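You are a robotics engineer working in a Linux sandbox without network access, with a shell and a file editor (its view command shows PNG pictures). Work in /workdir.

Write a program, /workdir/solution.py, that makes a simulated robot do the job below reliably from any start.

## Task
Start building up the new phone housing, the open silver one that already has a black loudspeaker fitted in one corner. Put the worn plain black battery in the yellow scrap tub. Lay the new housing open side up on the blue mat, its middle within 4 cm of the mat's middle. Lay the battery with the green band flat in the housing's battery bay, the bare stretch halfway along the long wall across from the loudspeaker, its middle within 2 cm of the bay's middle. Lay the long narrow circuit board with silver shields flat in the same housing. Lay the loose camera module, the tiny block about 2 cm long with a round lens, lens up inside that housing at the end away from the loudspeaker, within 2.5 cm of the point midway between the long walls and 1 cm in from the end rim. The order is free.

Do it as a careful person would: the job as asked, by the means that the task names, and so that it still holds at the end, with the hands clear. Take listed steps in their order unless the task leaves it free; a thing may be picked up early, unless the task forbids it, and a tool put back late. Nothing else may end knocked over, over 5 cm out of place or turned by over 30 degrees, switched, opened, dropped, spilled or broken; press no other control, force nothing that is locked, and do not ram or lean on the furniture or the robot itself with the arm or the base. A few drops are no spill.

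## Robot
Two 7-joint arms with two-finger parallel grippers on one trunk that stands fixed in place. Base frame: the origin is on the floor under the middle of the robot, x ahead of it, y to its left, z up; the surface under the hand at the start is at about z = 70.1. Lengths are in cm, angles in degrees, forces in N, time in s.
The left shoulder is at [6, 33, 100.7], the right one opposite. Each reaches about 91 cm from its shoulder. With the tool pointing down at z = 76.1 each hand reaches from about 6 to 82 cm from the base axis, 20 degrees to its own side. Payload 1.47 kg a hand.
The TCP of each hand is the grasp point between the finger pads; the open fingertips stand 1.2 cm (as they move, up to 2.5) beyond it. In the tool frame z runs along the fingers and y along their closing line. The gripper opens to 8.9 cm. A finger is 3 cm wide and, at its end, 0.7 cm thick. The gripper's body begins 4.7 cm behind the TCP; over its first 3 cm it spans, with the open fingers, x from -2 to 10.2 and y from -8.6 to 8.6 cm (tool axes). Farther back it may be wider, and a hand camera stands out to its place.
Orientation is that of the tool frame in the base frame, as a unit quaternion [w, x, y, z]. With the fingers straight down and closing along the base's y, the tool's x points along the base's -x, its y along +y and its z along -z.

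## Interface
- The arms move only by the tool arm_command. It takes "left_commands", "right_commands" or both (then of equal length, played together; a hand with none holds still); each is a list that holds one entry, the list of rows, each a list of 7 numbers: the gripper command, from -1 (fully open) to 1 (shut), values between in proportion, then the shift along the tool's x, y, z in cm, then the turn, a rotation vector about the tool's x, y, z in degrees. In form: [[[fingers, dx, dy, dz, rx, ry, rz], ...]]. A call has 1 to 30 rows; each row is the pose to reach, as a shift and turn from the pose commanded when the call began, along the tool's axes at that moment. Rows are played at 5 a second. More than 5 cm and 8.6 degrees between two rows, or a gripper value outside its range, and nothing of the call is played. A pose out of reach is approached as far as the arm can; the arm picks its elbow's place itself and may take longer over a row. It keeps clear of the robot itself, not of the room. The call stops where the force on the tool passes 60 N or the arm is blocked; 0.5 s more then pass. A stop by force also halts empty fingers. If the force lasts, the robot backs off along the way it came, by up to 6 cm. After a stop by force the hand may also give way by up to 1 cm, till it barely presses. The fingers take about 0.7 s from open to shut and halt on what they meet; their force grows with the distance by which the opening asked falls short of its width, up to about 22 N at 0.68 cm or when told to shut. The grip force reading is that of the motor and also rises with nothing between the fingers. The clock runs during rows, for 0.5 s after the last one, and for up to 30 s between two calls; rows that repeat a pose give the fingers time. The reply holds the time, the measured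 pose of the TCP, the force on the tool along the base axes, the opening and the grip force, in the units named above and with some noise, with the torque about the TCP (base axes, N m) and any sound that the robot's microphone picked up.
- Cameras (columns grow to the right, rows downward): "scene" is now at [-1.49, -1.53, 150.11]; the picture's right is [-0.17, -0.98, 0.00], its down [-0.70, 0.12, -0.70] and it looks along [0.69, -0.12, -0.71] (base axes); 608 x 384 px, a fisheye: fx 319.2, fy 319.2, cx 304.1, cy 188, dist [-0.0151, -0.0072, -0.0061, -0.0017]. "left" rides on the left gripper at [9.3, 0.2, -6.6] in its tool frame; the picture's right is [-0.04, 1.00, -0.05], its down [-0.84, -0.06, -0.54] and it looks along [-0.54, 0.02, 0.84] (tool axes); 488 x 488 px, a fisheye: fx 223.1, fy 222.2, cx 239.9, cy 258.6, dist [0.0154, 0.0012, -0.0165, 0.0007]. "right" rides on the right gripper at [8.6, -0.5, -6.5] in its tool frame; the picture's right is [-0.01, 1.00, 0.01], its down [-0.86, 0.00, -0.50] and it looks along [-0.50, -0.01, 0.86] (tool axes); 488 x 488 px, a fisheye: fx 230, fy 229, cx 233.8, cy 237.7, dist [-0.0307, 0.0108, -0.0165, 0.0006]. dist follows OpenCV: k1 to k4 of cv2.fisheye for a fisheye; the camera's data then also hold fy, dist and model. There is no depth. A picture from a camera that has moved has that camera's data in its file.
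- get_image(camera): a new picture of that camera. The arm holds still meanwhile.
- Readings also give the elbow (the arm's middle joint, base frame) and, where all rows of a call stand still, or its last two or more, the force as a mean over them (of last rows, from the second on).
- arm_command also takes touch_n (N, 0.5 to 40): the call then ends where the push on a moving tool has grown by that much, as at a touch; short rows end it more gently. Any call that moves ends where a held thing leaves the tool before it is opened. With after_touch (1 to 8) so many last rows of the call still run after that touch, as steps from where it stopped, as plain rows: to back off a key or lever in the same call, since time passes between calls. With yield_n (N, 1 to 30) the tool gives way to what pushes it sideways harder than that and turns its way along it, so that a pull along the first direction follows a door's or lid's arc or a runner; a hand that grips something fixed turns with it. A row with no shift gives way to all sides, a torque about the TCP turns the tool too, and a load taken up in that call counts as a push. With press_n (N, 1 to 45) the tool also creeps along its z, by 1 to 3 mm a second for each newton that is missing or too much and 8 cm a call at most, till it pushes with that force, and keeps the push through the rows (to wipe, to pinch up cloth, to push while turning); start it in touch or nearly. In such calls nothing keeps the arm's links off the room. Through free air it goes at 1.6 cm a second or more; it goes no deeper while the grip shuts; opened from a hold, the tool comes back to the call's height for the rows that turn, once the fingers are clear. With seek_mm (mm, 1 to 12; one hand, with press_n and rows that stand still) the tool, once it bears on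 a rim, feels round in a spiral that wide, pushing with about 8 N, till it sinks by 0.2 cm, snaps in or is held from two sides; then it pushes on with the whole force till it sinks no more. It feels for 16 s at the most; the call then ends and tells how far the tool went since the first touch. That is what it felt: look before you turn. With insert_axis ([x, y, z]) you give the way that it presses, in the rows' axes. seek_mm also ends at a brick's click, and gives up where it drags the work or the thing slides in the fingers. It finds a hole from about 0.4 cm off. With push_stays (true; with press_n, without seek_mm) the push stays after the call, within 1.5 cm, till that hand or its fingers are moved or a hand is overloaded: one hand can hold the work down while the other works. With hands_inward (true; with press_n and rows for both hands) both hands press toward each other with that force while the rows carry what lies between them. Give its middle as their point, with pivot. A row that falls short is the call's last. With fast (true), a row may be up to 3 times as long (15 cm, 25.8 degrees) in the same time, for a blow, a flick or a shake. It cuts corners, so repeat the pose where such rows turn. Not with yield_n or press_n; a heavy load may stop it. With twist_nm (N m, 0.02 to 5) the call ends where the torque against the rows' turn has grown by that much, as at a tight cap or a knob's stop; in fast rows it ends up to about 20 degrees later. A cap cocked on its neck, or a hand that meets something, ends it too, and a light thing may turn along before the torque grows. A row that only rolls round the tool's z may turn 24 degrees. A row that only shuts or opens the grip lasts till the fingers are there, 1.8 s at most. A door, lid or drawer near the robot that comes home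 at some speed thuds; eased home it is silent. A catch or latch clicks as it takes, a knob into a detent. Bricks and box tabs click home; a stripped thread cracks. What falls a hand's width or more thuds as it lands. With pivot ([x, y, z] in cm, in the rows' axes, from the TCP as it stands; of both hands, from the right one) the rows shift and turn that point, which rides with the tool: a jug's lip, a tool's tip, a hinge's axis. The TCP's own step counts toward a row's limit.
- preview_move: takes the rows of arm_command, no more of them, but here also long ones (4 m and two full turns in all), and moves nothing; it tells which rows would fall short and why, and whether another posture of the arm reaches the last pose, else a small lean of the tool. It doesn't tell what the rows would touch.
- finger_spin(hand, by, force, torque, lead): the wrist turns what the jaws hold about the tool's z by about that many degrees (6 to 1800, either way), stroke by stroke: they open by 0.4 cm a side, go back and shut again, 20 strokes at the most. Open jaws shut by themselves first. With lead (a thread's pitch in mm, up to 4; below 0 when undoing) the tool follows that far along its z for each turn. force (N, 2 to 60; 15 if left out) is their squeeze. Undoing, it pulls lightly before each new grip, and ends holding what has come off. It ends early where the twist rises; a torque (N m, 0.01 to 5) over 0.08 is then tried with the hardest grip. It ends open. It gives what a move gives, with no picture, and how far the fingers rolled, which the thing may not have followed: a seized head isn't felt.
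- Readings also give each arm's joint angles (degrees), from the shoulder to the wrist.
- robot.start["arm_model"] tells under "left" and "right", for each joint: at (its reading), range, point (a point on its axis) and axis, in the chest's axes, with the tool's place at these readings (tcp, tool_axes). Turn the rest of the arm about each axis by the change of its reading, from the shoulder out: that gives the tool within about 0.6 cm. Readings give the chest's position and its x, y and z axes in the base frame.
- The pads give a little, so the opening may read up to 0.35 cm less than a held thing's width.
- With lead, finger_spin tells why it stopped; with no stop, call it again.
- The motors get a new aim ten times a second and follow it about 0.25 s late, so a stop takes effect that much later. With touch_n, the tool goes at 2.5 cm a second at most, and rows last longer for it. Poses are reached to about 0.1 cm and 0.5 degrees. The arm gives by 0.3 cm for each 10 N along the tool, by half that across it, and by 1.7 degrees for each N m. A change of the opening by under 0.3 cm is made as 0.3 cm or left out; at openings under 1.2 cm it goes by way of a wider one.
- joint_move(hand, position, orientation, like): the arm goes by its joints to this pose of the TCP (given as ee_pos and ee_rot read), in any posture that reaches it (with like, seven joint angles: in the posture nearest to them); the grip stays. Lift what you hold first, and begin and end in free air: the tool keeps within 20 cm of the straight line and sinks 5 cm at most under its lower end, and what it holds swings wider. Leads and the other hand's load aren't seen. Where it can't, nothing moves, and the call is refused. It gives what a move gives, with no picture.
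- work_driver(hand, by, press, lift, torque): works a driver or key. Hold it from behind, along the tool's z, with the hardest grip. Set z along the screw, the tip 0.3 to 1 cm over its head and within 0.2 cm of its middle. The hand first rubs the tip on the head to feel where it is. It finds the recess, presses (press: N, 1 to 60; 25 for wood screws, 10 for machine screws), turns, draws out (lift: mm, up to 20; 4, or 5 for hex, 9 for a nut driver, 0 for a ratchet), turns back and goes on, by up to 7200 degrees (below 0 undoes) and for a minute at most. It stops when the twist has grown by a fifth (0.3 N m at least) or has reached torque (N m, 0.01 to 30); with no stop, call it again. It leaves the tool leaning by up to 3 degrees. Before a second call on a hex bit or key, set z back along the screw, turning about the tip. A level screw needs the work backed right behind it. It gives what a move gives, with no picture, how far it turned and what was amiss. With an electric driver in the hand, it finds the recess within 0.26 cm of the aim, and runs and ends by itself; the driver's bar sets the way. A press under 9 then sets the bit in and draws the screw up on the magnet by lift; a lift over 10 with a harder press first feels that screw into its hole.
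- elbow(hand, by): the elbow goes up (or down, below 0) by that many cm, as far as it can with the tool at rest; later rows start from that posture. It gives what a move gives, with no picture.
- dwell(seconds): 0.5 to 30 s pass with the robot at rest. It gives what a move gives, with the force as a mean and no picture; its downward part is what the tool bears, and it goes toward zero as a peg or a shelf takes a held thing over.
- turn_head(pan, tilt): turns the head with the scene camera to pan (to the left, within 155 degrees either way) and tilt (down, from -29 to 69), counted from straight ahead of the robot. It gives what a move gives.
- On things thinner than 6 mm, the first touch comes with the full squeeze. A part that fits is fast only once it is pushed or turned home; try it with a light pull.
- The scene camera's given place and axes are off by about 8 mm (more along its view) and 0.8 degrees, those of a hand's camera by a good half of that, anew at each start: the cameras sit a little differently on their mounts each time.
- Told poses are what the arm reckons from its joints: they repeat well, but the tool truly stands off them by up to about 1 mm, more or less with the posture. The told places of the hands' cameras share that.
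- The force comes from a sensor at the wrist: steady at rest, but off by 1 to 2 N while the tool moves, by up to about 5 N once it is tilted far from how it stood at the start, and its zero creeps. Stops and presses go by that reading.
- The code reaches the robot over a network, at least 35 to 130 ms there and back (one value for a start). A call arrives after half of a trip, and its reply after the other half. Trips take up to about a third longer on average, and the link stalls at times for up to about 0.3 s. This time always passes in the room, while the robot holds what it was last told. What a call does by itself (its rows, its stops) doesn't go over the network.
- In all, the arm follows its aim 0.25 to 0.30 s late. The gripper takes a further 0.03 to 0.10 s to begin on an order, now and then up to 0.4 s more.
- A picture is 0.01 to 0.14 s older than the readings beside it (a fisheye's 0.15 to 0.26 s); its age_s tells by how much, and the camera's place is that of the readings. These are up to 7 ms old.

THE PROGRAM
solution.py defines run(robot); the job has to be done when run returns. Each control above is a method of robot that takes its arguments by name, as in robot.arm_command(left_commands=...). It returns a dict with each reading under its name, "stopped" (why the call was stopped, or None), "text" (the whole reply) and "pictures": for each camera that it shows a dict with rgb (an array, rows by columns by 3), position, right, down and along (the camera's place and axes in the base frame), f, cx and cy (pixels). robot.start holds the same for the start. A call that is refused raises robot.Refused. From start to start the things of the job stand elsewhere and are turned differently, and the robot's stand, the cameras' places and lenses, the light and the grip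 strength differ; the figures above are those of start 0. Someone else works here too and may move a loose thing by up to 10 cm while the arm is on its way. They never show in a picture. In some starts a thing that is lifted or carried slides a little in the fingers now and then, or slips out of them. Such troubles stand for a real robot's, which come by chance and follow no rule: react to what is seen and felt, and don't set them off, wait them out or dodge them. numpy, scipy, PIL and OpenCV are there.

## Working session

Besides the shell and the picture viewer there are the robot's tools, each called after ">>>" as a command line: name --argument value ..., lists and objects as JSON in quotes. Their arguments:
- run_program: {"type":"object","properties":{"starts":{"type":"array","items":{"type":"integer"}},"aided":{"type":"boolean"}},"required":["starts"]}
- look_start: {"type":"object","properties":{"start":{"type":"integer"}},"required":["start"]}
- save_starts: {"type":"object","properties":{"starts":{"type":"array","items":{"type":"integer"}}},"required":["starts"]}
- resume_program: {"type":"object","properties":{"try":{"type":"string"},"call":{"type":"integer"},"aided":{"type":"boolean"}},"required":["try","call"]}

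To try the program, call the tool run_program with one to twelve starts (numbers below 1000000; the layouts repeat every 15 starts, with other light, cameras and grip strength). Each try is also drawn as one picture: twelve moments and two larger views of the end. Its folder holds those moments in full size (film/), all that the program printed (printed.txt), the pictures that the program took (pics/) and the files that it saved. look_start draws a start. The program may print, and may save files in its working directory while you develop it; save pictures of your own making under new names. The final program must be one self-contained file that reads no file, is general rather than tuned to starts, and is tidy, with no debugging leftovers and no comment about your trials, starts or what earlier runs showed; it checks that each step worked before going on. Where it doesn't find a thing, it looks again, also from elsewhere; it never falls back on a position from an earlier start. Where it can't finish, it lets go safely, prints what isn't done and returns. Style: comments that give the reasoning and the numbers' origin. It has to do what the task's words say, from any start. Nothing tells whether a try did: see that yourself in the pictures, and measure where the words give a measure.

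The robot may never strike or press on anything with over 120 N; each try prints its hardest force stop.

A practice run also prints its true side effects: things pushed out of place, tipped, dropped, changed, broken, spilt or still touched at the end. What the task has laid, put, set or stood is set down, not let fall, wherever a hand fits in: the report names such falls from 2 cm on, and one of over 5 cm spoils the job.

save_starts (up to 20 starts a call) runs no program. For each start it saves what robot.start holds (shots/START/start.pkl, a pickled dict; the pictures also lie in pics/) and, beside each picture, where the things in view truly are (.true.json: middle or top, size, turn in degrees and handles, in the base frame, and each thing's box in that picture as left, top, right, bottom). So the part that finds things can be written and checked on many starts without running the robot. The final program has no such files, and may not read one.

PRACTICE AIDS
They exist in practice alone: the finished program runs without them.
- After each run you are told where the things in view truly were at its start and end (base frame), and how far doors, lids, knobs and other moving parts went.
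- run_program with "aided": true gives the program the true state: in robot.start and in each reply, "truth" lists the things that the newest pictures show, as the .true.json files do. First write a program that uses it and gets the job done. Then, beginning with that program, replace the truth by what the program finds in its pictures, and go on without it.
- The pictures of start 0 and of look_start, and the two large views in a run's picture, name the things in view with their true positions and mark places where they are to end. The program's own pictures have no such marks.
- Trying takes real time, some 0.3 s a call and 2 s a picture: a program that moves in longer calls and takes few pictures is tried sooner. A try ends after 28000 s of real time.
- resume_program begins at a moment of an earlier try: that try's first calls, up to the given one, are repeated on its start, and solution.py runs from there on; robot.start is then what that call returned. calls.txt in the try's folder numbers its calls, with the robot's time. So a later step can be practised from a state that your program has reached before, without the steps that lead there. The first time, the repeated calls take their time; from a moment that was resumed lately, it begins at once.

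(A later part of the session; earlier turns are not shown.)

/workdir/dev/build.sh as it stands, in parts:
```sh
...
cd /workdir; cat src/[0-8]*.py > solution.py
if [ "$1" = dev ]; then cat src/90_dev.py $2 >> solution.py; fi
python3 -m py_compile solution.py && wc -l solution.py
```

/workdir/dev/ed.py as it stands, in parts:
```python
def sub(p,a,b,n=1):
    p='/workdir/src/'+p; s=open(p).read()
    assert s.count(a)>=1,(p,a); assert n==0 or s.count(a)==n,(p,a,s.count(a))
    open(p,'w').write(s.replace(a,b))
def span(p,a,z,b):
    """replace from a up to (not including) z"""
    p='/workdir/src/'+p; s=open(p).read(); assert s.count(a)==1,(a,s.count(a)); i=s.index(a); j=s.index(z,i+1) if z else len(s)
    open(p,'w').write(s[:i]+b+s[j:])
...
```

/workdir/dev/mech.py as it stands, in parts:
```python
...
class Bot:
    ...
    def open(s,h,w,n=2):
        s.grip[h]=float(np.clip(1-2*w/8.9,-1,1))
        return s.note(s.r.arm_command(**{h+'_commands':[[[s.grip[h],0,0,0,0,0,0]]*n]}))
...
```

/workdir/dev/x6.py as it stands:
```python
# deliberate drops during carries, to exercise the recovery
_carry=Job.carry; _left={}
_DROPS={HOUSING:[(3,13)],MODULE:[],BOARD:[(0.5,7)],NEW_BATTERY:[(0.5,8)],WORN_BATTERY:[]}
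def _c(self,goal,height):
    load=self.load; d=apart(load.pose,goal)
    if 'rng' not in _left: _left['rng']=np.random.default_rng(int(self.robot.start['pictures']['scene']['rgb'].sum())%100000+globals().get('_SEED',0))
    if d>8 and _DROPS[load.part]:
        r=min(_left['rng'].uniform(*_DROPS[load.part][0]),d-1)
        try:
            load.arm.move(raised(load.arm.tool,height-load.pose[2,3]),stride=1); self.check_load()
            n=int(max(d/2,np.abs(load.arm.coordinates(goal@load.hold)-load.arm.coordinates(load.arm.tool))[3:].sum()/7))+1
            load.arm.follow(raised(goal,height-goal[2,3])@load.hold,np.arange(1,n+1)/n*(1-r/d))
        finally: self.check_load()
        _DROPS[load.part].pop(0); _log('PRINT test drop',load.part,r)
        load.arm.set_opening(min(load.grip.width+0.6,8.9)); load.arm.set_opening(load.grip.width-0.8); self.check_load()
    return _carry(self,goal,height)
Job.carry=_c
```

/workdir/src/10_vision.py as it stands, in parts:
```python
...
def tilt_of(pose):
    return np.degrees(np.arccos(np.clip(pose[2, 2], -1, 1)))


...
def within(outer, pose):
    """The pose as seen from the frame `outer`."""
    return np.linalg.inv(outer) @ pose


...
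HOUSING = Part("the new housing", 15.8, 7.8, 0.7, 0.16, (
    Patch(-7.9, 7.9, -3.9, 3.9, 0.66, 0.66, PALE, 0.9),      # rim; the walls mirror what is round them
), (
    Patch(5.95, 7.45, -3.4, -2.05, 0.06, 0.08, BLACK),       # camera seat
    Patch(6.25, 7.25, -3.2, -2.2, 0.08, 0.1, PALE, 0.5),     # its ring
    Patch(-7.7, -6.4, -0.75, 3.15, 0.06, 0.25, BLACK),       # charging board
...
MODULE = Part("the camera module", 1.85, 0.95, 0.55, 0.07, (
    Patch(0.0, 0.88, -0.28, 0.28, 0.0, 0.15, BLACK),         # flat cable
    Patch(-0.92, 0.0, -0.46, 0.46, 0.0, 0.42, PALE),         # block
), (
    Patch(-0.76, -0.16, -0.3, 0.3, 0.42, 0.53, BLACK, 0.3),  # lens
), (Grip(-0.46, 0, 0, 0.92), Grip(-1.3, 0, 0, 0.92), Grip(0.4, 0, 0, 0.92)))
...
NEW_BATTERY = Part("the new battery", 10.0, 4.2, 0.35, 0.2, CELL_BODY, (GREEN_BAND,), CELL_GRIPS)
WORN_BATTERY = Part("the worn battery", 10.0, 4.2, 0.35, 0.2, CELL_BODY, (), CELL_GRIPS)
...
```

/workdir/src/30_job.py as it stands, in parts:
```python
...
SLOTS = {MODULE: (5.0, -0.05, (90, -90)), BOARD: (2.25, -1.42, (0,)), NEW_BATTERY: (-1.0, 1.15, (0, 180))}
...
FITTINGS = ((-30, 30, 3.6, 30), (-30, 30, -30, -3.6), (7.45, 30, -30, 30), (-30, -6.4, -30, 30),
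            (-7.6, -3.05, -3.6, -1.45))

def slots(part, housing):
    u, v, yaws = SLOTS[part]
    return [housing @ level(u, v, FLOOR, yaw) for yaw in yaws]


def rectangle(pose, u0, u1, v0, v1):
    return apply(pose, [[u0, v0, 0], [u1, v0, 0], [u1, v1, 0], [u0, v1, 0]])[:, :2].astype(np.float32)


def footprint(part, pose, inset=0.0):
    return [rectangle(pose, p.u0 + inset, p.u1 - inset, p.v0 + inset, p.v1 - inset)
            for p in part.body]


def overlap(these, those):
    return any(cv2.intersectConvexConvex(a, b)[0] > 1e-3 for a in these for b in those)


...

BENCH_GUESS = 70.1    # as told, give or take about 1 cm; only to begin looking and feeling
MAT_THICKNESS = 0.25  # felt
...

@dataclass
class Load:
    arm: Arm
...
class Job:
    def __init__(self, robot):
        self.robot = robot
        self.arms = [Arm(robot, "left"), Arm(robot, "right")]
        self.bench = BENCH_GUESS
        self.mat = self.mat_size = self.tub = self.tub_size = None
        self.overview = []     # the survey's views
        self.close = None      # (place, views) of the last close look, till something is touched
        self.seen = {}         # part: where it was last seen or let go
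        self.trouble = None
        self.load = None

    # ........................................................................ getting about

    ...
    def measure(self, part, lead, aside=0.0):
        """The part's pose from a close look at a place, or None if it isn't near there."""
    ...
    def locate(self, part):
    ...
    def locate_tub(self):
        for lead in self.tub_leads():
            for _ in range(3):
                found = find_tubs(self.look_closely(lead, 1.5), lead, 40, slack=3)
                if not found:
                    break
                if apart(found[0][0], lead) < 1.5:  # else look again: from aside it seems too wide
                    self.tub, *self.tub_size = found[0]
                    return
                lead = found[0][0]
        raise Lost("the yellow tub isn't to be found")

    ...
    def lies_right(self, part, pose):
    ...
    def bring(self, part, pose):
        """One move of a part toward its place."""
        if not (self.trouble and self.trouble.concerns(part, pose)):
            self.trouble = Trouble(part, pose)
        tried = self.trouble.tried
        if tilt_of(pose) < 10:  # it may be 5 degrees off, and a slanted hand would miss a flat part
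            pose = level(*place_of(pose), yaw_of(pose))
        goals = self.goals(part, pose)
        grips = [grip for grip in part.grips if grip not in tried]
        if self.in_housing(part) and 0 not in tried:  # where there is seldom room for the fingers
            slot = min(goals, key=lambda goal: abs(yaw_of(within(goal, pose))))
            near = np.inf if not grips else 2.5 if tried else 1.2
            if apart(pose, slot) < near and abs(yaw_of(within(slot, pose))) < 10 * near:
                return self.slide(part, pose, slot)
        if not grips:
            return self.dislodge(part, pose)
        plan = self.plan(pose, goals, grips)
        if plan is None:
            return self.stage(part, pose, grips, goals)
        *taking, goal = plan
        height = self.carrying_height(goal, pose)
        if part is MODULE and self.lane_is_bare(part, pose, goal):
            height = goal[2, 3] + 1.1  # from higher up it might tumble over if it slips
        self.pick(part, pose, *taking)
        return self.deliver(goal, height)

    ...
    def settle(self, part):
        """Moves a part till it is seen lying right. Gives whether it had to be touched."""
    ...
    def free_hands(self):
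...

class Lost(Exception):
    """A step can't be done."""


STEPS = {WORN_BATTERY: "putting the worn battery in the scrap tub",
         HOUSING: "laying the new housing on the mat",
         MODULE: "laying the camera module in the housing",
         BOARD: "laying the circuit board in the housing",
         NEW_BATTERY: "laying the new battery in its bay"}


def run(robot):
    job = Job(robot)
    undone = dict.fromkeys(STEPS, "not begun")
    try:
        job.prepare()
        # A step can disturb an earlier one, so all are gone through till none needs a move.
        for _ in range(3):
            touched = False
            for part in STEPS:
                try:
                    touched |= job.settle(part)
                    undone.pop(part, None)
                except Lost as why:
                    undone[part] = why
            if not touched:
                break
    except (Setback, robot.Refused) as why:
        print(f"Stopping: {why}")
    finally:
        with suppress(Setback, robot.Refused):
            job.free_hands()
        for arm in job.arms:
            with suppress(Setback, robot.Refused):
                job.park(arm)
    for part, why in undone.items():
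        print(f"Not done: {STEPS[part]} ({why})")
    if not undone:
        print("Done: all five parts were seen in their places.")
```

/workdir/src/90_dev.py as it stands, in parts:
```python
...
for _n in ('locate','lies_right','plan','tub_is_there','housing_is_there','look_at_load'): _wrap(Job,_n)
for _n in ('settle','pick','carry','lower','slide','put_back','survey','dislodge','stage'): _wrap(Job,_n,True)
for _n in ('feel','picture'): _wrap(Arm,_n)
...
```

```bash
cd /workdir/dev && sed 's/ el \[.*//' ../runs/017_start106/log.txt | awk '$1>=354 && $1<=520' | grep "lies_right new b\|> pick\|> slide\|PRINT\|inhand\|housing/o \[v[0-9]*\] " | sed 's/ t0.0//g; s/new battery//' | cut -c1-170; grep -o "fit new housing/o \[v[0-9]*\]" ../runs/017_start106/log.txt | tail -3
```

```text
354 557.4 PRINT Trying again: the  slipped out of the fingers
362 567.4 = lies_right  False local <-2.55 -1.05 0.53 y-5.0 t5.5> true <-2.49 -1.13 0.50 y-3.0> 1
362 567.4 > pick   <46.71 9.32 70.70 y69.5> right G(0,0,0,4.2) <0.00 0.00 2.38 y0.0>
376 590.2 PRINT Trying again: the fingers didn't close on the 
384 600.8 = lies_right  False local <-2.48 -1.37 0.55 y-1.7 t5.5> true <-2.47 -1.59 0.50 y-1.0> 0
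384 600.8 > pick   <47.20 9.24 70.72 y73.4> right G(-2.8,0,0,4.2) <-2.80 0.00 2.38 y0.0>
398 625.2 PRINT Trying again: the fingers didn't close on the 
406 636.5 = lies_right  False local <-2.39 -1.40 0.60 y-1.3 t5.5> true <-2.38 -1.57 0.50 y-1.0> 0
406 636.5 > pick   <47.58 9.34 70.78 y73.7> right G(0,0,0,4.2) <0.00 0.00 2.38 y0.0>
426 664.3    inhand v85 0.96 change <0.02 -0.00 -0.00 y-0.0 t0.1> ERR [-0.11  0.   -0.4 ] yaw 0.2 truetilt 1 | nominal ERR [-0.12  0.   -0.4 ] yaw 0.2 truetilt 1
426 664.3    fit new housing/o [v85] 3 -> [0.22 <45.71 12.14 70.18 y63.8>] moved 1.15 ERR [-1.61 -1.65 -0.97] yaw -12.2 truetilt 0
426 664.3 PRINT Trying again: the place for the  has moved
438 682.3 = lies_right  False local <-2.30 -1.32 0.78 y-1.6 t6.0> true <-2.18 -1.46 0.50 y0.0> 0
438 682.3 > pick   <47.22 9.48 70.96 y72.3> right G(-2.8,0,0,4.2) <-2.80 0.00 2.38 y0.0>
459 720.3    inhand v90 0.97 change <0.01 -0.00 0.10 y-0.0 t0.4> ERR [-0.07  0.02  0.02] yaw 0.1 truetilt 1 | nominal ERR [-0.08  0.02 -0.08] yaw 0.1 truetilt 1
459 720.3    fit new housing/o [v90] 3 -> [0.02 <46.24 12.78 70.18 y67.6>] moved 0.80 ERR [-0.74 -2.31 -0.67] yaw -7.4 truetilt 1
459 720.3 PRINT Trying again: the place for the  has moved
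471 739.2 = lies_right  False local <-2.28 -1.34 0.82 y-1.9 t5.6> true <-2.19 -1.66 0.50 y-0.0> 0
471 739.2 > pick   <47.03 9.57 71.02 y70.7> right G(2.8,0,0,4.2) <2.80 0.00 2.38 y0.0>
491 768.4    inhand v95 0.94 change <0.00 0.00 -0.00 y0.0> ERR [-0.   -0.01 -0.39] yaw 0.4 truetilt 0 | nominal ERR [-0.   -0.01 -0.39] yaw 0.4 truetilt 0
491 768.4    fit new housing/o [v95] 3 -> [0.26 <45.14 12.02 70.20 y60.5>] moved 1.30 ERR [-1.94 -1.47 -0.95] yaw -12.5 truetilt 0
491 768.4 PRINT Trying again: the place for the  has moved
503 784.7 = lies_right  False local <-2.33 -1.15 0.71 y-3.3 t11.9> true <-2.33 -1.22 0.50 y-2.0> 1
503 784.7 > slide   <46.92 9.66 70.87 y67.5 t11.9> <45.19 11.67 70.15 y70.8>
516 814.7 = lies_right  False local <-1.21 0.23 0.30 y10.5> true <-1.14 0.24 0.40 y10.0> 5
516 814.7 > slide   <45.99 11.17 70.47 y81.3> <45.19 11.67 70.15 y70.8>
fit new housing/o [v85]
fit new housing/o [v90]
fit new housing/o [v95]
```

```bash
cd /workdir/dev && grep -n "def lies_right" -A26 ../src/30_job.py && grep -n "def settle" -A20 ../src/30_job.py && grep -n "200 if part\|patch by patch" ../src/30_job.py && grep -n "def shows_lens" ../src/12_things.py
```

```text
299:    def lies_right(self, part, pose):
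300-        if part is WORN_BATTERY:
301-            corners = apply(pose, list(product((-5, 5), (-2.1, 2.1), (0,))))
302-            return inside(corners, self.tub, *self.tub_size).all() and corners[:, 2].max() < self.bench + 3
303-        if part is HOUSING:  # 4 cm are allowed; 1 cm is kept for the error of the mat's middle
304-            return apart(pose, self.mat) < 3 and tilt_of(pose) < 3 and pose[2, 3] < self.mat[2, 3] + 0.4
305-        housing = self.seen[HOUSING]
306-        local = within(housing, pose)
307-        taken = [rectangle(np.eye(4), *fitting) for fitting in FITTINGS]
308-        for other in SLOTS:
309-            if other is not part:  # where it lies if it is in already, else where it is to go
310-                place = self.seen[other] if self.in_housing(other) else slots(other, housing)[0]
311-                taken += footprint(other, within(housing, place))
312-        # A part that is right on its slot isn't to blame if another one crowds it.
313-        on_slot = any(np.allclose(footprint(part, pose), footprint(part, slot), 0, 0.2) for slot in slots(part, housing))
314-        crowding = not on_slot and overlap(footprint(part, local, inset=0.08), taken)
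315-        if crowding or tilt_of(local) > 12 or local[2, 3] > 0.45:
316-            return False
317-        if part is MODULE:  # 2.5 cm and 2 cm are allowed, less a margin for measuring
318-            return apart(local, level(*MODULE_SPOT)) < 2.3
319-        return part is BOARD or apart(local, level(*BAY)) < 1.7
320-
321-    def in_housing(self, part):
322-        return part in SLOTS and part in self.seen and inside(place_of(self.seen[part]), self.seen[HOUSING],
323-                                                              HOUSING.length, HOUSING.width)
324-
325-    # ............................................................................. handling
569:    def settle(self, part):
570-        """Moves a part till it is seen lying right. Gives whether it had to be touched."""
571-        for attempt in range(20):
572-            try:
573-                if part is WORN_BATTERY:
574-                    self.locate_tub()
575-                elif part is not HOUSING and not self.lies_right(HOUSING, self.locate(HOUSING)):
576-                    self.settle(HOUSING)
577-                pose = self.locate(part)
578-                if self.lies_right(part, pose):
579-                    return attempt > 0
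580-                self.bring(part, pose)
581-            except (Setback, self.robot.Refused) as setback:
582-                print(f"Trying again: {setback}")
583-                self.close = None
584-                self.free_hands()
585-        raise Lost(f"{part.name} wouldn't come to lie right")
586-
587-    def free_hands(self):
588-        with suppress(Setback, self.robot.Refused):
589-            if self.load:
216:            found = search(part, views, plane, length, width, 200 if part is MODULE else 60)
239:        for x, y in product((12, 28, -4), (0, 16, -16)):  # from close by, patch by patch
40:def shows_lens(view, pose):
```

```bash
cd /workdir/dev && python3 - <<'E'
from ed import *
span(J,'''        housing = self.seen[HOUSING]
        local = within(housing, pose)
''','''        if part is MODULE:  # 2.5''','''        local = within(self.seen[HOUSING], pose)
        if self.crowds(part, pose) or tilt_of(local) > 12 or local[2, 3] > 0.45:
            return False
''')
sub(J,'''    def in_housing(self, part):''','''    def crowds(self, part, pose):
        """Whether a part lies on a fitting or on an earlier part, or in the way of a later one."""
        housing, covered = self.seen[HOUSING], footprint(part, pose, inset=0.08)
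        for other in SLOTS:
            places = [self.seen[other]] if self.in_housing(other) else []
            if not places or other not in laid_before(part):
                places.append(slots(other, housing)[0])
            if other is not part and all(overlap(covered, footprint(other, place)) for place in places):
                return True
        return overlap(covered, [rectangle(housing, *fitting) for fitting in FITTINGS])

    def in_housing(self, part):''')
sub(J,'''def rectangle(pose''','''def laid_before(part):
    return list(SLOTS)[:list(SLOTS).index(part)] if part in SLOTS else []


def rectangle(pose''')
sub(J,"(-7.6, -3.05, -3.6, -1.45))","(-7.6, -3.05, -3.6, -1.3))")
sub(J,"near = np.inf if not grips else 2.5 if tried else 1.2","near = np.inf if not grips else 3.5 if tried or part is NEW_BATTERY else 1.2")
span(J,'''    def settle(self, part):''','''    def free_hands(''','''    def settle(self, part):
        """Moves a part till it is seen lying right."""
        while self.tries[part] < MOST_TRIES:
            try:
                if part is WORN_BATTERY:
                    self.locate_tub()
                elif part is not HOUSING:
                    self.settle(HOUSING)
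                pose = self.locate(part)
                if self.tries[part] and self.resettle_earlier(part):
                    continue
                if self.lies_right(part, pose):
                    return
                self.bring(part, pose)
            except (Setback, self.robot.Refused) as setback:
                print(f"Trying again: {setback}")
                self.close = None
                self.free_hands()
            self.tries[part] += 1
        raise Lost(f"{part.name} wouldn't come to lie right")

    def resettle_earlier(self, part):
        """Puts right what a part has jolted as it fell or slid. Gives whether anything was moved."""
        before = dict(self.tries)
        for other in filter(self.in_housing, laid_before(part)):
            if not overlap(footprint(part, self.seen[part], inset=0.3), footprint(other, self.seen[other])):
                pose = self.measure(other, self.seen[other])
                if pose is not None:
                    self.seen[other] = pose
                    with suppress(Lost):
                        self.settle(other)
        return self.tries != before

''')
sub(J,'''        self.trouble = None
        self.load = None

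''','''        self.tries = dict.fromkeys(STEPS, 0)
        self.trouble = None
        self.load = None

''')
span(J,'''        for _ in range(3):
            touched = False''','''    except (Setback, robot.Refused) as why:''','''        before = None
        while job.tries != before:
            before = dict(job.tries)
            for part in STEPS:
                try:
                    job.settle(part)
                    undone.pop(part, None)
                except Lost as why:
                    undone[part] = why
''')
s=open('/workdir/src/30_job.py').read()
i=s.index('class Lost(Exception):'); j=s.index('def run(robot):'); blk=s[i:j]; s=s[:i]+s[j:]
lost,steps=blk.split('STEPS = ',1); steps='STEPS = '+steps.rstrip()+'\n'
s=s.replace('BENCH_GUESS = 70.1 ',steps+'MOST_TRIES = 25  # for each part; one is the rule, and a fall in an awkward place may take ten\n\nBENCH_GUESS = 70.1 ',1)
s=s.replace('@dataclass\nclass Load:',lost+'@dataclass\nclass Load:',1)
open('/workdir/src/30_job.py','w').write(s)
sub('90_dev.py',"for _n in ('settle','pick'","for _n in ('pick'")
E
./build.sh dev dev/x6.py; rm -rf ../src_v018; cp -r ../src ../src_v018
```

```text
1572 solution.py
```

>>> run_program --starts '[105,122,123,125,126,128,132,133]' --aided true

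```text
start 105: the program ran to its end; ended at 1139 s after 749 calls; force stops 0; side effects: none; picture: runs/018_start105/film.png
truly, at the start (base frame, cm): worn phone battery middle [57.0, 2.7, 70.5], turned 107.0 degrees; scrap tub top [87.9, -29.2, 70.5], turned -76.0 degrees; new phone housing middle [46.5, 32.6, 73.5], turned -79.0 degrees; blue silicone mat middle [53.7, 14.6, 70.3], turned -87.0 degrees; new phone battery middle [83.0, -17.5, 70.2], turned -79.0 degrees; new housing battery bay top [45.6, 33.7, 73.3], turned -79.0 degrees; logic board middle [79.4, 20.0, 70.2], turned 125.0 degrees; new housing bracket seat top [53.1, 34.2, 73.3], turned -79.0 degrees; new charging board middle [39.4, 32.3, 73.5], turned -79.0 degrees; tweezer leg middle [45.1, -7.3, 70.9], turned to -0.0 degrees (shut 0.0, open 3.0); cracked loudspeaker middle [41.7, 29.3, 73.4], turned -79.0 degrees; curved tweezers middle [46.0, -7.3, 70.6], turned -20.0 degrees; brass screwdriver with a blue ring middle [52.7, -3.8, 71.0], turned -73.0 degrees; tool case lid middle [47.7, 32.0, 73.0], turned to -0.0 degrees (shut 0.0, open 178.0); faceted driver swivel cap middle [42.6, 29.4, 71.1], turned to 0.0 degrees (shut 0.0, open 360.0); faceted silver screwdriver middle [48.6, 31.0, 71.1], turned -75.0 degrees
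truly, at the end (base frame, cm): worn phone battery middle [87.8, -29.2, 70.7], turned 104.0 degrees; scrap tub top [87.9, -29.3, 70.5], turned -76.0 degrees; new phone housing middle [53.7, 14.3, 70.7], turned 18.0 degrees; blue silicone mat middle [53.7, 14.6, 70.3], turned -87.0 degrees; new phone battery middle [52.9, 13.1, 70.6], turned 18.0 degrees; new housing battery bay top [52.6, 13.4, 70.4], turned 18.0 degrees; logic board middle [54.4, 16.7, 70.7], turned 17.0 degrees; camera module middle [51.8, 19.0, 70.7], turned 109.0 degrees; new housing bracket seat top [51.2, 20.7, 70.4], turned 18.0 degrees; tool case lid middle [47.7, 31.9, 73.0], turned to -0.0 degrees (shut 0.0, open 178.0); ribbed driver swivel cap middle [44.0, 32.1, 71.2], turned to -0.0 degrees (shut 0.0, open 360.0); teal driver swivel cap middle [43.7, 30.8, 71.1], turned to -0.0 degrees (shut 0.0, open 360.0); faceted driver swivel cap middle [42.7, 29.2, 71.1], turned to -0.0 degrees (shut 0.0, open 360.0); clear tool case middle [47.7, 32.0, 71.4], turned -81.0 degrees; ribbed silver screwdriver middle [49.9, 34.3, 71.2], turned -70.0 degrees; faceted silver screwdriver middle [48.7, 30.8, 71.1], turned -75.0 degrees
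truly, parts that move: tweezer leg turns from 0 (shut) to 3 (open) degrees: -0 at the start, -0 to -0 on the way, -0 at the end; tool case lid turns from 0 (shut) to 178 (open) degrees: -0 at the start, -0 to -0 on the way, -0 at the end; faceted driver swivel cap turns from 0 (shut) to 360 (open) degrees: 0 at the start, 0 to 0 on the way, -0 at the end; black ringed driver swivel cap turns from 0 (shut) to 360 (open) degrees: -0 at the start, -0 to 0.1 on the way, 0.1 at the end; blue ringed driver swivel cap turns from 0 (shut) to 360 (open) degrees: 0 at the start, 0 to 0 on the way, -0 at the end; clear drawer slides from -42 (shut) to 130 (open) mm: 0 at the start, 0 to 0 on the way, 0 at the end; extractor rotor turns from 0 (shut) to 360 (open) degrees: -0 at the start, -0 to -0 on the way, -0 at the end; extractor power key slides from 0 (shut) to 2 (open) mm: -0 at the start, -0 to -0 on the way, -0 at the end
Not done: laying the new battery in its bay (the new battery wouldn't come to lie right)

start 122: the program ran to its end; ended at 2662 s after 1668 calls; force stops 0; side effects: none; picture: runs/018_start122/film.png
truly, at the start (base frame, cm): worn phone battery middle [50.1, -0.8, 71.0], turned -90.0 degrees; scrap tub top [65.7, -21.5, 71.0], turned 113.0 degrees; new phone housing middle [43.1, 28.5, 74.1], turned -77.0 degrees; blue silicone mat middle [47.6, 11.3, 70.9], turned -94.0 degrees; new phone battery middle [72.3, 5.2, 70.8], turned -99.0 degrees; new housing battery bay top [42.2, 29.6, 73.8], turned -77.0 degrees; logic board middle [70.8, 13.0, 70.7], turned -113.0 degrees; camera module middle [60.1, 18.9, 71.1], turned -75.0 degrees; new housing bracket seat top [49.6, 30.4, 73.9], turned -77.0 degrees; brass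 screwdriver with a blue ring middle [44.5, -6.9, 71.6], turned -80.0 degrees; blue ringed driver swivel cap middle [38.4, -8.0, 71.6], turned to 0.0 degrees (shut 0.0, open 360.0); tool case lid middle [44.4, 28.0, 73.5], turned to -0.0 degrees (shut 0.0, open 178.0); tweezer leg middle [36.6, -9.4, 71.4], turned to -0.0 degrees (shut 0.0, open 3.0); curved tweezers middle [37.5, -9.5, 71.1], turned -27.0 degrees; teal screwdriver middle [46.2, 29.0, 71.7], turned -68.0 degrees; blue phone middle [59.7, 50.9, 71.0], turned 6.0 degrees
truly, at the end (base frame, cm): worn phone battery middle [65.6, -21.3, 71.2], turned -67.0 degrees; scrap tub top [65.6, -21.3, 71.0], turned 114.0 degrees; new phone housing middle [47.4, 9.9, 71.5], turned -18.0 degrees; blue silicone mat middle [47.6, 11.4, 70.9], turned -94.0 degrees; new phone battery middle [51.3, 8.7, 73.0], turned 8.0 degrees; new housing battery bay top [45.9, 9.7, 71.2], turned -18.0 degrees; logic board middle [47.6, 14.2, 71.0], turned -15.0 degrees; camera module middle [49.5, 14.9, 71.7], turned -113.0 degrees; new housing bracket seat top [49.1, 16.5, 71.5], turned -18.0 degrees; tool case lid middle [44.4, 27.8, 73.5], turned to -0.0 degrees (shut 0.0, open 178.0); ribbed driver swivel cap middle [40.7, 27.9, 71.7], turned to 0.0 degrees (shut 0.0, open 360.0); teal driver swivel cap middle [40.5, 26.5, 71.7], turned to 0.0 degrees (shut 0.0, open 360.0); faceted driver swivel cap middle [39.5, 24.9, 71.6], turned to 0.0 degrees (shut 0.0, open 360.0); ribbed silver screwdriver middle [46.5, 30.3, 71.8], turned -67.0 degrees; clear tool case middle [44.4, 27.9, 72.0], turned -78.0 degrees; teal screwdriver middle [46.3, 28.9, 71.7], turned -68.0 degrees
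truly, parts that move: blue ringed driver swivel cap turns from 0 (shut) to 360 (open) degrees: 0 at the start, 0 to 0 on the way, 0 at the end; tool case lid turns from 0 (shut) to 178 (open) degrees: -0 at the start, -0 to -0 on the way, -0 at the end; tweezer leg turns from 0 (shut) to 3 (open) degrees: -0 at the start, -0 to -0 on the way, -0 at the end; faceted driver swivel cap turns from 0 (shut) to 360 (open) degrees: 0 at the start, 0 to 0 on the way, 0 at the end; teal driver swivel cap turns from 0 (shut) to 360 (open) degrees: -0 at the start, -0 to -0 on the way, 0 at the end; black ringed driver swivel cap turns from 0 (shut) to 360 (open) degrees: -0 at the start, -3.7 to 58.6 on the way, 45.1 at the end; clear drawer slides from -42 (shut) to 130 (open) mm: 0 at the start, 0 to 0 on the way, 0 at the end; ribbed driver swivel cap turns from 0 (shut) to 360 (open) degrees: 0 at the start, 0 to 0 on the way, 0 at the end
Not done: laying the circuit board in the housing (the circuit board isn't to be found)
Not done: laying the new battery in its bay (the new battery isn't to be found)

start 123: the program ran to its end; ended at 3777 s after 2232 calls; force stops 0; side effects: none; picture: runs/018_start123/film.png
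truly, at the start (base frame, cm): worn phone battery middle [57.0, 1.7, 70.6], turned 88.0 degrees; scrap tub top [74.7, -20.2, 70.6], turned 23.0 degrees; new phone housing middle [49.2, 30.8, 73.6], turned -86.0 degrees; blue silicone mat middle [54.3, 13.9, 70.4], turned -92.0 degrees; new phone battery middle [78.1, 1.4, 70.4], turned -68.0 degrees; new housing battery bay top [48.5, 32.0, 73.4], turned -86.0 degrees; logic board middle [76.4, 8.6, 70.3], turned 122.0 degrees; camera module middle [66.6, 22.3, 70.7], turned -50.0 degrees; new housing bracket seat top [55.9, 31.7, 73.4], turned -86.0 degrees; tool case lid middle [50.3, 30.1, 73.1], turned to -0.0 degrees (shut 0.0, open 178.0); new charging board middle [42.1, 31.3, 73.6], turned -86.0 degrees; cracked loudspeaker middle [44.0, 28.1, 73.5], turned -86.0 degrees; clear tool case middle [50.3, 30.2, 71.5], turned -87.0 degrees; faceted silver screwdriver middle [51.2, 29.0, 71.3], turned -81.0 degrees; small red and white brush middle [54.0, 26.5, 71.0], turned 93.0 degrees; pale green cable tie middle [48.8, 41.1, 67.4], turned 136.0 degrees
truly, at the end (base frame, cm): worn phone battery middle [74.7, -20.2, 70.8], turned 23.0 degrees; scrap tub top [74.7, -20.2, 70.6], turned 23.0 degrees; new phone housing middle [55.0, 13.8, 70.8], turned -16.0 degrees; blue silicone mat middle [54.3, 13.9, 70.4], turned -92.0 degrees; new phone battery middle [53.5, 13.3, 70.7], turned -16.0 degrees; new housing battery bay top [53.6, 13.6, 70.6], turned -16.0 degrees; logic board middle [64.1, 14.9, 70.8], turned -159.0 degrees; camera module middle [56.4, 18.6, 70.8], turned -106.0 degrees; new housing bracket seat top [56.6, 20.4, 70.6], turned -16.0 degrees; ribbed driver swivel cap middle [46.7, 30.8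, 71.3], turned to 0.0 degrees (shut 0.0, open 360.0); faceted driver swivel cap middle [45.0, 28.0, 71.2], turned to 0.0 degrees (shut 0.0, open 360.0); teal driver swivel cap middle [46.2, 29.5, 71.3], turned to -0.0 degrees (shut 0.0, open 360.0); tool case lid middle [50.3, 30.1, 73.1], turned to -0.0 degrees (shut 0.0, open 178.0); clear tool case middle [50.3, 30.2, 71.5], turned -87.0 degrees; faceted silver screwdriver middle [51.2, 29.0, 71.3], turned -81.0 degrees; ribbed silver screwdriver middle [52.7, 32.3, 71.3], turned -76.0 degrees
truly, parts that move: tool case lid turns from 0 (shut) to 178 (open) degrees: -0 at the start, -0 to -0 on the way, -0 at the end; blue ringed driver swivel cap turns from 0 (shut) to 360 (open) degrees: 0 at the start, 0 to 0 on the way, 0 at the end; tweezer leg turns from 0 (shut) to 3 (open) degrees: -0 at the start, -0 to -0 on the way, -0 at the end; black ringed driver swivel cap turns from 0 (shut) to 360 (open) degrees: -0 at the start, -0 to -0 on the way, -0 at the end; clear drawer slides from -42 (shut) to 130 (open) mm: 0 at the start, 0 to 0 on the way, 0 at the end; faceted driver swivel cap turns from 0 (shut) to 360 (open) degrees: 0 at the start, 0 to 0 on the way, 0 at the end; teal driver swivel cap turns from 0 (shut) to 360 (open) degrees: -0 at the start, -0 to -0 on the way, -0 at the end; ribbed driver swivel cap turns from 0 (shut) to 360 (open) degrees: 0 at the start, 0 to 0 on the way, 0 at the end
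Not done: laying the circuit board in the housing (the circuit board isn't to be found)

start 125: the program ran to its end; ended at 608 s after 405 calls; force stops 0; side effects: none; picture: runs/018_start125/film.png
truly, at the start (base frame, cm): worn phone battery middle [54.0, -6.8, 71.7], turned -91.0 degrees; scrap tub top [65.2, -37.7, 71.7], turned -100.0 degrees; new phone housing middle [45.5, 22.1, 74.7], turned -83.0 degrees; blue silicone mat middle [51.4, 5.5, 71.5], turned -95.0 degrees; new phone battery middle [76.8, -0.7, 71.4], turned -78.0 degrees; new housing battery bay top [44.7, 23.3, 74.5], turned -83.0 degrees; logic board middle [80.6, 5.0, 71.4], turned 74.0 degrees; camera module middle [64.3, 13.3, 71.8], turned 77.0 degrees; new housing bracket seat top [52.2, 23.4, 74.5], turned -83.0 degrees; cable bracket middle [62.1, -8.2, 71.7], turned -82.0 degrees; new charging board middle [38.4, 22.2, 74.6], turned -83.0 degrees; cracked loudspeaker middle [40.5, 19.1, 74.6], turned -83.0 degrees; brass screwdriver with a blue ring middle [48.1, -12.7, 72.2], turned -81.0 degrees; tool case lid middle [46.7, 21.5, 74.2], turned to -0.0 degrees (shut 0.0, open 178.0); yellow scrap tub middle [65.2, -37.7, 73.4], turned -100.0 degrees; alcohol damper pot middle [84.2, -18.4, 72.8], turned -33.0 degrees
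truly, at the end (base frame, cm): worn phone battery middle [65.4, -37.8, 71.8], turned -101.0 degrees; scrap tub top [65.2, -37.7, 71.7], turned -100.0 degrees; new phone housing middle [51.5, 6.6, 71.9], turned -84.0 degrees; blue silicone mat middle [51.4, 5.5, 71.5], turned -95.0 degrees; new phone battery middle [50.4, 7.7, 71.8], turned -85.0 degrees; new housing battery bay top [50.8, 7.8, 71.6], turned -84.0 degrees; logic board middle [53.9, 5.2, 71.9], turned -85.0 degrees; camera module middle [56.4, 7.0, 71.9], turned 5.0 degrees; new housing bracket seat top [58.2, 7.7, 71.6], turned -84.0 degrees; ribbed driver swivel cap middle [43.1, 21.9, 72.4], turned to 0.0 degrees (shut 0.0, open 360.0); tool case lid middle [46.8, 21.5, 74.2], turned to -0.0 degrees (shut 0.0, open 178.0); teal driver swivel cap middle [42.7, 20.5, 72.3], turned to -0.0 degrees (shut 0.0, open 360.0); faceted driver swivel cap middle [41.6, 19.0, 72.3], turned to 0.0 degrees (shut 0.0, open 360.0); ribbed silver screwdriver middle [49.1, 23.7, 72.4], turned -73.0 degrees; pale green cable tie middle [47.0, 32.9, 68.5], turned 134.0 degrees; clear tool case middle [46.8, 21.5, 72.6], turned -84.0 degrees
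truly, parts that move: tool case lid turns from 0 (shut) to 178 (open) degrees: -0 at the start, -0 to -0 on the way, -0 at the end; teal driver swivel cap turns from 0 (shut) to 360 (open) degrees: -0 at the start, -0 to -0 on the way, -0 at the end; faceted driver swivel cap turns from 0 (shut) to 360 (open) degrees: 0 at the start, 0 to 0 on the way, 0 at the end; tweezer leg turns from 0 (shut) to 3 (open) degrees: -0 at the start, -0 to -0 on the way, -0 at the end; blue ringed driver swivel cap turns from 0 (shut) to 360 (open) degrees: 0 at the start, 0 to 0 on the way, 0 at the end; black ringed driver swivel cap turns from 0 (shut) to 360 (open) degrees: -0 at the start, -0 to 15.1 on the way, 15.1 at the end; clear drawer slides from -42 (shut) to 130 (open) mm: 0 at the start, 0 to 0 on the way, 0 at the end; ribbed driver swivel cap turns from 0 (shut) to 360 (open) degrees: 0 at the start, 0 to 0 on the way, 0 at the end
Done: all five parts were seen in their places.

start 126: the program ran to its end; ended at 914 s after 575 calls; force stops 0; side effects: none; picture: runs/018_start126/film.png
truly, at the start (base frame, cm): worn phone battery middle [47.2, -12.7, 70.2], turned 91.0 degrees; scrap tub top [56.2, -38.3, 70.2], turned 60.0 degrees; new phone housing middle [42.2, 17.6, 73.2], turned -87.0 degrees; blue silicone mat middle [46.0, 0.0, 70.0], turned -99.0 degrees; new phone battery middle [68.3, -13.9, 69.9], turned -110.0 degrees; new housing battery bay top [41.6, 18.9, 73.0], turned -87.0 degrees; logic board middle [70.4, -3.2, 69.9], turned -119.0 degrees; camera module middle [59.4, 5.7, 70.3], turned -81.0 degrees; new housing bracket seat top [49.0, 18.4, 73.0], turned -87.0 degrees; cable bracket middle [55.5, -14.7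, 70.1], turned -87.0 degrees; brass screwdriver with a blue ring middle [41.2, -17.9, 70.7], turned -85.0 degrees; blue ringed driver swivel cap middle [35.0, -18.4, 70.7], turned to 0.0 degrees (shut 0.0, open 360.0); tool case lid middle [43.4, 16.9, 72.7], turned to -0.0 degrees (shut 0.0, open 178.0); vibration motor middle [57.5, -5.7, 70.2], turned -89.0 degrees; cracked loudspeaker middle [37.1, 15.0, 73.1], turned -87.0 degrees; new charging board middle [35.2, 18.3, 73.1], turned -87.0 degrees
truly, at the end (base frame, cm): worn phone battery middle [56.1, -38.3, 70.4], turned 59.0 degrees; scrap tub top [56.2, -38.3, 70.2], turned 60.0 degrees; new phone housing middle [44.8, 0.6, 70.4], turned -18.0 degrees; blue silicone mat middle [46.0, 0.0, 70.0], turned -99.0 degrees; new phone battery middle [43.4, -0.3, 70.4], turned -16.0 degrees; new housing battery bay top [43.4, 0.4, 70.1], turned -18.0 degrees; logic board middle [46.9, 2.3, 70.4], turned -18.0 degrees; camera module middle [46.5, 5.3, 70.4], turned -108.0 degrees; new housing bracket seat top [46.5, 7.2, 70.1], turned -18.0 degrees; tweezer leg middle [33.0, -19.6, 70.6], turned to -0.0 degrees (shut 0.0, open 3.0); curved tweezers middle [33.9, -19.8, 70.3], turned -33.0 degrees; blue ringed driver swivel cap middle [35.0, -18.4, 70.7], turned to 0.0 degrees (shut 0.0, open 360.0); tool case lid middle [43.4, 16.9, 72.7], turned to -0.0 degrees (shut 0.0, open 178.0); ribbed driver swivel cap middle [39.7, 17.6, 70.9], turned to 0.0 degrees (shut 0.0, open 360.0); brass screwdriver with a blue ring middle [41.2, -17.9, 70.7], turned -85.0 degrees; teal driver swivel cap middle [39.3, 16.3, 70.8], turned to -0.0 degrees (shut 0.0, open 360.0)
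truly, parts that move: blue ringed driver swivel cap turns from 0 (shut) to 360 (open) degrees: 0 at the start, 0 to 0 on the way, 0 at the end; tool case lid turns from 0 (shut) to 178 (open) degrees: -0 at the start, -0 to -0 on the way, -0 at the end; tweezer leg turns from 0 (shut) to 3 (open) degrees: -0 at the start, -0 to -0 on the way, -0 at the end; teal driver swivel cap turns from 0 (shut) to 360 (open) degrees: -0 at the start, -0 to -0 on the way, -0 at the end; black ringed driver swivel cap turns from 0 (shut) to 360 (open) degrees: -0 at the start, -0 to -0 on the way, -0 at the end; faceted driver swivel cap turns from 0 (shut) to 360 (open) degrees: 0 at the start, 0 to 0 on the way, -0 at the end; clear drawer slides from -42 (shut) to 130 (open) mm: 0 at the start, 0 to 0 on the way, 0 at the end; ribbed driver swivel cap turns from 0 (shut) to 360 (open) degrees: 0 at the start, 0 to 0 on the way, 0 at the end
Done: all five parts were seen in their places.

start 128: the program ran to its end; ended at 1144 s after 764 calls; force stops 0; side effects: none; picture: runs/018_start128/film.png
truly, at the start (base frame, cm): worn phone battery middle [44.2, 1.9, 71.4], turned 91.0 degrees; scrap tub top [63.8, -28.8, 71.4], turned -44.0 degrees; new phone housing middle [36.8, 30.1, 74.3], turned -84.0 degrees; blue silicone mat middle [41.4, 14.4, 71.2], turned -90.0 degrees; new phone battery middle [85.7, -7.3, 71.1], turned -63.0 degrees; new housing battery bay top [36.1, 31.3, 74.0], turned -84.0 degrees; logic board middle [64.1, -1.9, 71.1], turned 54.0 degrees; camera module middle [53.4, 22.7, 71.5], turned 114.0 degrees; new housing bracket seat top [43.5, 31.2, 74.0], turned -84.0 degrees; brass screwdriver with a blue ring middle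 [39.7, -4.0, 71.9], turned -76.0 degrees; cable bracket middle [53.3, 1.6, 71.3], turned -77.0 degrees; blue ringed driver swivel cap middle [33.7, -5.5, 71.9], turned to 0.0 degrees (shut 0.0, open 360.0); tweezer leg middle [31.9, -7.1, 71.8], turned to -0.0 degrees (shut 0.0, open 3.0); curved tweezers middle [32.8, -7.1, 71.5], turned -23.0 degrees; new loudspeaker middle [53.1, 29.7, 71.4], turned 1.0 degrees; blue phone middle [51.1, 54.8, 71.4], turned 40.0 degrees
truly, at the end (base frame, cm): worn phone battery middle [63.8, -28.7, 71.5], turned 138.0 degrees; scrap tub top [63.8, -28.8, 71.4], turned -44.0 degrees; new phone housing middle [41.1, 14.5, 71.6], turned -15.0 degrees; blue silicone mat middle [41.4, 14.4, 71.2], turned -90.0 degrees; new phone battery middle [40.0, 13.9, 71.5], turned -17.0 degrees; new housing battery bay top [39.7, 14.2, 71.3], turned -15.0 degrees; logic board middle [48.5, 14.2, 71.4], turned 173.0 degrees; camera module middle [42.4, 19.4, 71.6], turned 75.0 degrees; new housing bracket seat top [42.4, 21.2, 71.3], turned -15.0 degrees; tool case lid middle [38.0, 29.5, 73.8], turned to -0.0 degrees (shut 0.0, open 178.0); ribbed driver swivel cap middle [34.3, 30.0, 71.9], turned to -0.1 degrees (shut 0.0, open 360.0); teal driver swivel cap middle [33.9, 28.7, 71.9], turned to -0.1 degrees (shut 0.0, open 360.0); ribbed silver screwdriver middle [40.3, 31.7, 71.9], turned -75.0 degrees; teal screwdriver middle [39.9, 30.3, 71.9], turned -75.0 degrees; faceted driver swivel cap middle [32.7, 27.2, 71.9], turned to 0.0 degrees (shut 0.0, open 360.0); clear tool case middle [38.0, 29.6, 72.2], turned -86.0 degrees
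truly, parts that move: blue ringed driver swivel cap turns from 0 (shut) to 360 (open) degrees: 0 at the start, 0 to 0 on the way, -0 at the end; tweezer leg turns from 0 (shut) to 3 (open) degrees: -0 at the start, -0 to -0 on the way, -0 at the end; tool case lid turns from 0 (shut) to 178 (open) degrees: -0 at the start, -0 to -0 on the way, -0 at the end; faceted driver swivel cap turns from 0 (shut) to 360 (open) degrees: -0 at the start, -0 to -0 on the way, 0 at the end; black ringed driver swivel cap turns from 0 (shut) to 360 (open) degrees: -0 at the start, -0 to -0 on the way, -0 at the end; clear drawer slides from -42 (shut) to 130 (open) mm: 0 at the start, 0 to 0 on the way, 0 at the end; extractor rotor turns from 0 (shut) to 360 (open) degrees: -0 at the start, -0 to -0 on the way, -0 at the end; spray bottle trigger turns from 0 (shut) to 20 (open) degrees: -0 at the start, -0 to -0 on the way, -0 at the end
Not done: laying the circuit board in the housing (the circuit board isn't to be found)

start 132: the program ran to its end; ended at 856 s after 561 calls; force stops 1, the hardest at 60 N; side effects: none; picture: runs/018_start132/film.png
truly, at the start (base frame, cm): worn phone battery middle [54.1, -9.3, 71.6], turned 104.0 degrees; scrap tub top [58.8, -33.9, 71.6], turned 80.0 degrees; new phone housing middle [48.1, 19.6, 74.6], turned -88.0 degrees; blue silicone mat middle [52.3, 3.2, 71.5], turned -97.0 degrees; new phone battery middle [66.0, -26.4, 71.4], turned -94.0 degrees; new housing battery bay top [47.5, 20.9, 74.4], turned -88.0 degrees; logic board middle [82.3, 2.5, 71.3], turned 97.0 degrees; camera module middle [65.6, 9.4, 71.8], turned 88.0 degrees; new housing bracket seat top [54.9, 20.3, 74.4], turned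 -88.0 degrees; new charging board middle [41.1, 20.4, 74.6], turned -88.0 degrees; tool case lid middle [49.2, 18.9, 74.1], turned to -0.0 degrees (shut 0.0, open 178.0); cracked loudspeaker middle [42.9, 17.1, 74.5], turned -88.0 degrees; brass screwdriver with a blue ring middle [48.2, -14.8, 72.2], turned -83.0 degrees; clear tool case middle [49.2, 19.0, 72.5], turned -89.0 degrees; faceted silver screwdriver middle [50.0, 17.7, 72.3], turned -83.0 degrees; blue ringed driver swivel cap middle [42.0, -15.5, 72.2], turned to 0.0 degrees (shut 0.0, open 360.0)
truly, at the end (base frame, cm): worn phone battery middle [58.6, -34.0, 71.8], turned 79.0 degrees; scrap tub top [58.7, -34.1, 71.7], turned 79.0 degrees; new phone housing middle [50.3, 3.1, 71.8], turned -14.0 degrees; blue silicone mat middle [52.4, 3.2, 71.5], turned -97.0 degrees; new phone battery middle [48.7, 2.3, 71.7], turned -14.0 degrees; new housing battery bay top [48.9, 2.8, 71.6], turned -14.0 degrees; logic board middle [52.2, 4.7, 71.8], turned -14.0 degrees; camera module middle [51.7, 7.8, 71.9], turned 75.0 degrees; new housing bracket seat top [51.6, 9.8, 71.6], turned -14.0 degrees; tweezer leg middle [40.1, -16.9, 72.0], turned to -0.0 degrees (shut 0.0, open 3.0); ribbed driver swivel cap middle [45.6, 19.6, 72.3], turned to -0.0 degrees (shut 0.0, open 360.0); curved tweezers middle [41.0, -17.0, 71.7], turned -31.0 degrees; tool case lid middle [49.3, 18.8, 74.1], turned to -0.0 degrees (shut 0.0, open 178.0); teal driver swivel cap middle [45.1, 18.3, 72.3], turned to -0.0 degrees (shut 0.0, open 360.0); faceted driver swivel cap middle [43.9, 16.9, 72.2], turned to -0.0 degrees (shut 0.0, open 360.0); pale green cable tie middle [49.2, 30.7, 68.5], turned 131.0 degrees
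truly, parts that move: tool case lid turns from 0 (shut) to 178 (open) degrees: -0 at the start, -0 to -0 on the way, -0 at the end; blue ringed driver swivel cap turns from 0 (shut) to 360 (open) degrees: 0 at the start, 0 to 0 on the way, 0 at the end; tweezer leg turns from 0 (shut) to 3 (open) degrees: -0 at the start, -0 to -0 on the way, -0 at the end; faceted driver swivel cap turns from 0 (shut) to 360 (open) degrees: 0 at the start, 0 to 0 on the way, -0 at the end; black ringed driver swivel cap turns from 0 (shut) to 360 (open) degrees: -0 at the start, -0 to -0 on the way, -0 at the end; clear drawer slides from -42 (shut) to 130 (open) mm: 0 at the start, 0 to 0 on the way, 0 at the end; teal driver swivel cap turns from 0 (shut) to 360 (open) degrees: -0 at the start, -0 to -0 on the way, -0 at the end; ribbed driver swivel cap turns from 0 (shut) to 360 (open) degrees: -0 at the start, -0 to -0 on the way, -0 at the end
Done: all five parts were seen in their places.

start 133: the program ran to its end; ended at 1489 s after 975 calls; force stops 0; side effects: none; picture: runs/018_start133/film.png
truly, at the start (base frame, cm): worn phone battery middle [50.8, -4.7, 70.4], turned -108.0 degrees; scrap tub top [59.9, -41.2, 70.3], turned 81.0 degrees; new phone housing middle [45.1, 23.6, 73.4], turned -88.0 degrees; blue silicone mat middle [49.4, 7.2, 70.2], turned -97.0 degrees; new phone battery middle [61.5, -24.0, 70.1], turned -84.0 degrees; new housing battery bay top [44.5, 24.9, 73.2], turned -88.0 degrees; logic board middle [74.3, 6.9, 70.1], turned 109.0 degrees; camera module middle [62.3, 14.3, 70.5], turned 98.0 degrees; new housing bracket seat top [51.9, 24.2, 73.2], turned -88.0 degrees; cable bracket middle [59.4, -7.1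, 70.3], turned -85.0 degrees; tool case lid middle [46.3, 22.9, 72.9], turned to -0.0 degrees (shut 0.0, open 178.0); alcohol damper pot middle [76.0, -14.0, 71.5], turned -69.0 degrees; new charging board middle [38.1, 24.4, 73.3], turned -88.0 degrees; cracked loudspeaker middle [39.9, 21.1, 73.3], turned -88.0 degrees; brass screwdriver with a blue ring middle [45.2, -10.8, 70.9], turned -83.0 degrees; faceted silver screwdriver middle [47.1, 21.7, 71.0], turned -83.0 degrees
truly, at the end (base frame, cm): worn phone battery middle [59.8, -41.5, 70.5], turned -100.0 degrees; scrap tub top [59.9, -41.5, 70.3], turned 80.0 degrees; new phone housing middle [48.6, 6.9, 70.6], turned -19.0 degrees; blue silicone mat middle [49.4, 7.2, 70.2], turned -97.0 degrees; new phone battery middle [47.1, 6.4, 70.6], turned -15.0 degrees; new housing battery bay top [47.2, 6.8, 70.3], turned -19.0 degrees; logic board middle [57.4, 8.2, 72.0], turned -7.0 degrees; camera module middle [50.4, 11.6, 70.6], turned 70.0 degrees; new housing bracket seat top [50.4, 13.5, 70.3], turned -19.0 degrees; ribbed driver swivel cap middle [42.6, 23.7, 71.1], turned to 0.0 degrees (shut 0.0, open 360.0); tool case lid middle [46.3, 22.9, 72.9], turned to -0.0 degrees (shut 0.0, open 178.0); teal driver swivel cap middle [42.1, 22.4, 71.0], turned to -0.0 degrees (shut 0.0, open 360.0); faceted driver swivel cap middle [40.9, 21.0, 71.0], turned to 0.0 degrees (shut 0.0, open 360.0); ribbed silver screwdriver middle [48.8, 24.9, 71.1], turned -79.0 degrees; clear tool case middle [46.3, 22.9, 71.3], turned -90.0 degrees; teal screwdriver middle [48.3, 23.5, 71.1], turned -79.0 degrees
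truly, parts that move: tool case lid turns from 0 (shut) to 178 (open) degrees: -0 at the start, -0 to -0 on the way, -0 at the end; teal driver swivel cap turns from 0 (shut) to 360 (open) degrees: -0 at the start, -0 to -0 on the way, -0 at the end; faceted driver swivel cap turns from 0 (shut) to 360 (open) degrees: 0 at the start, 0 to 0 on the way, 0 at the end; tweezer leg turns from 0 (shut) to 3 (open) degrees: -0 at the start, -0 to -0 on the way, -0 at the end; blue ringed driver swivel cap turns from 0 (shut) to 360 (open) degrees: 0 at the start, 0 to 20.4 on the way, 20.4 at the end; black ringed driver swivel cap turns from 0 (shut) to 360 (open) degrees: -0 at the start, -29.3 to -0 on the way, -29.3 at the end; extractor rotor turns from 0 (shut) to 360 (open) degrees: -0 at the start, -0 to -0 on the way, -0 at the end; ribbed driver swivel cap turns from 0 (shut) to 360 (open) degrees: 0 at the start, 0 to 0 on the way, 0 at the end
Not done: laying the circuit board in the housing (the circuit board isn't to be found)
```

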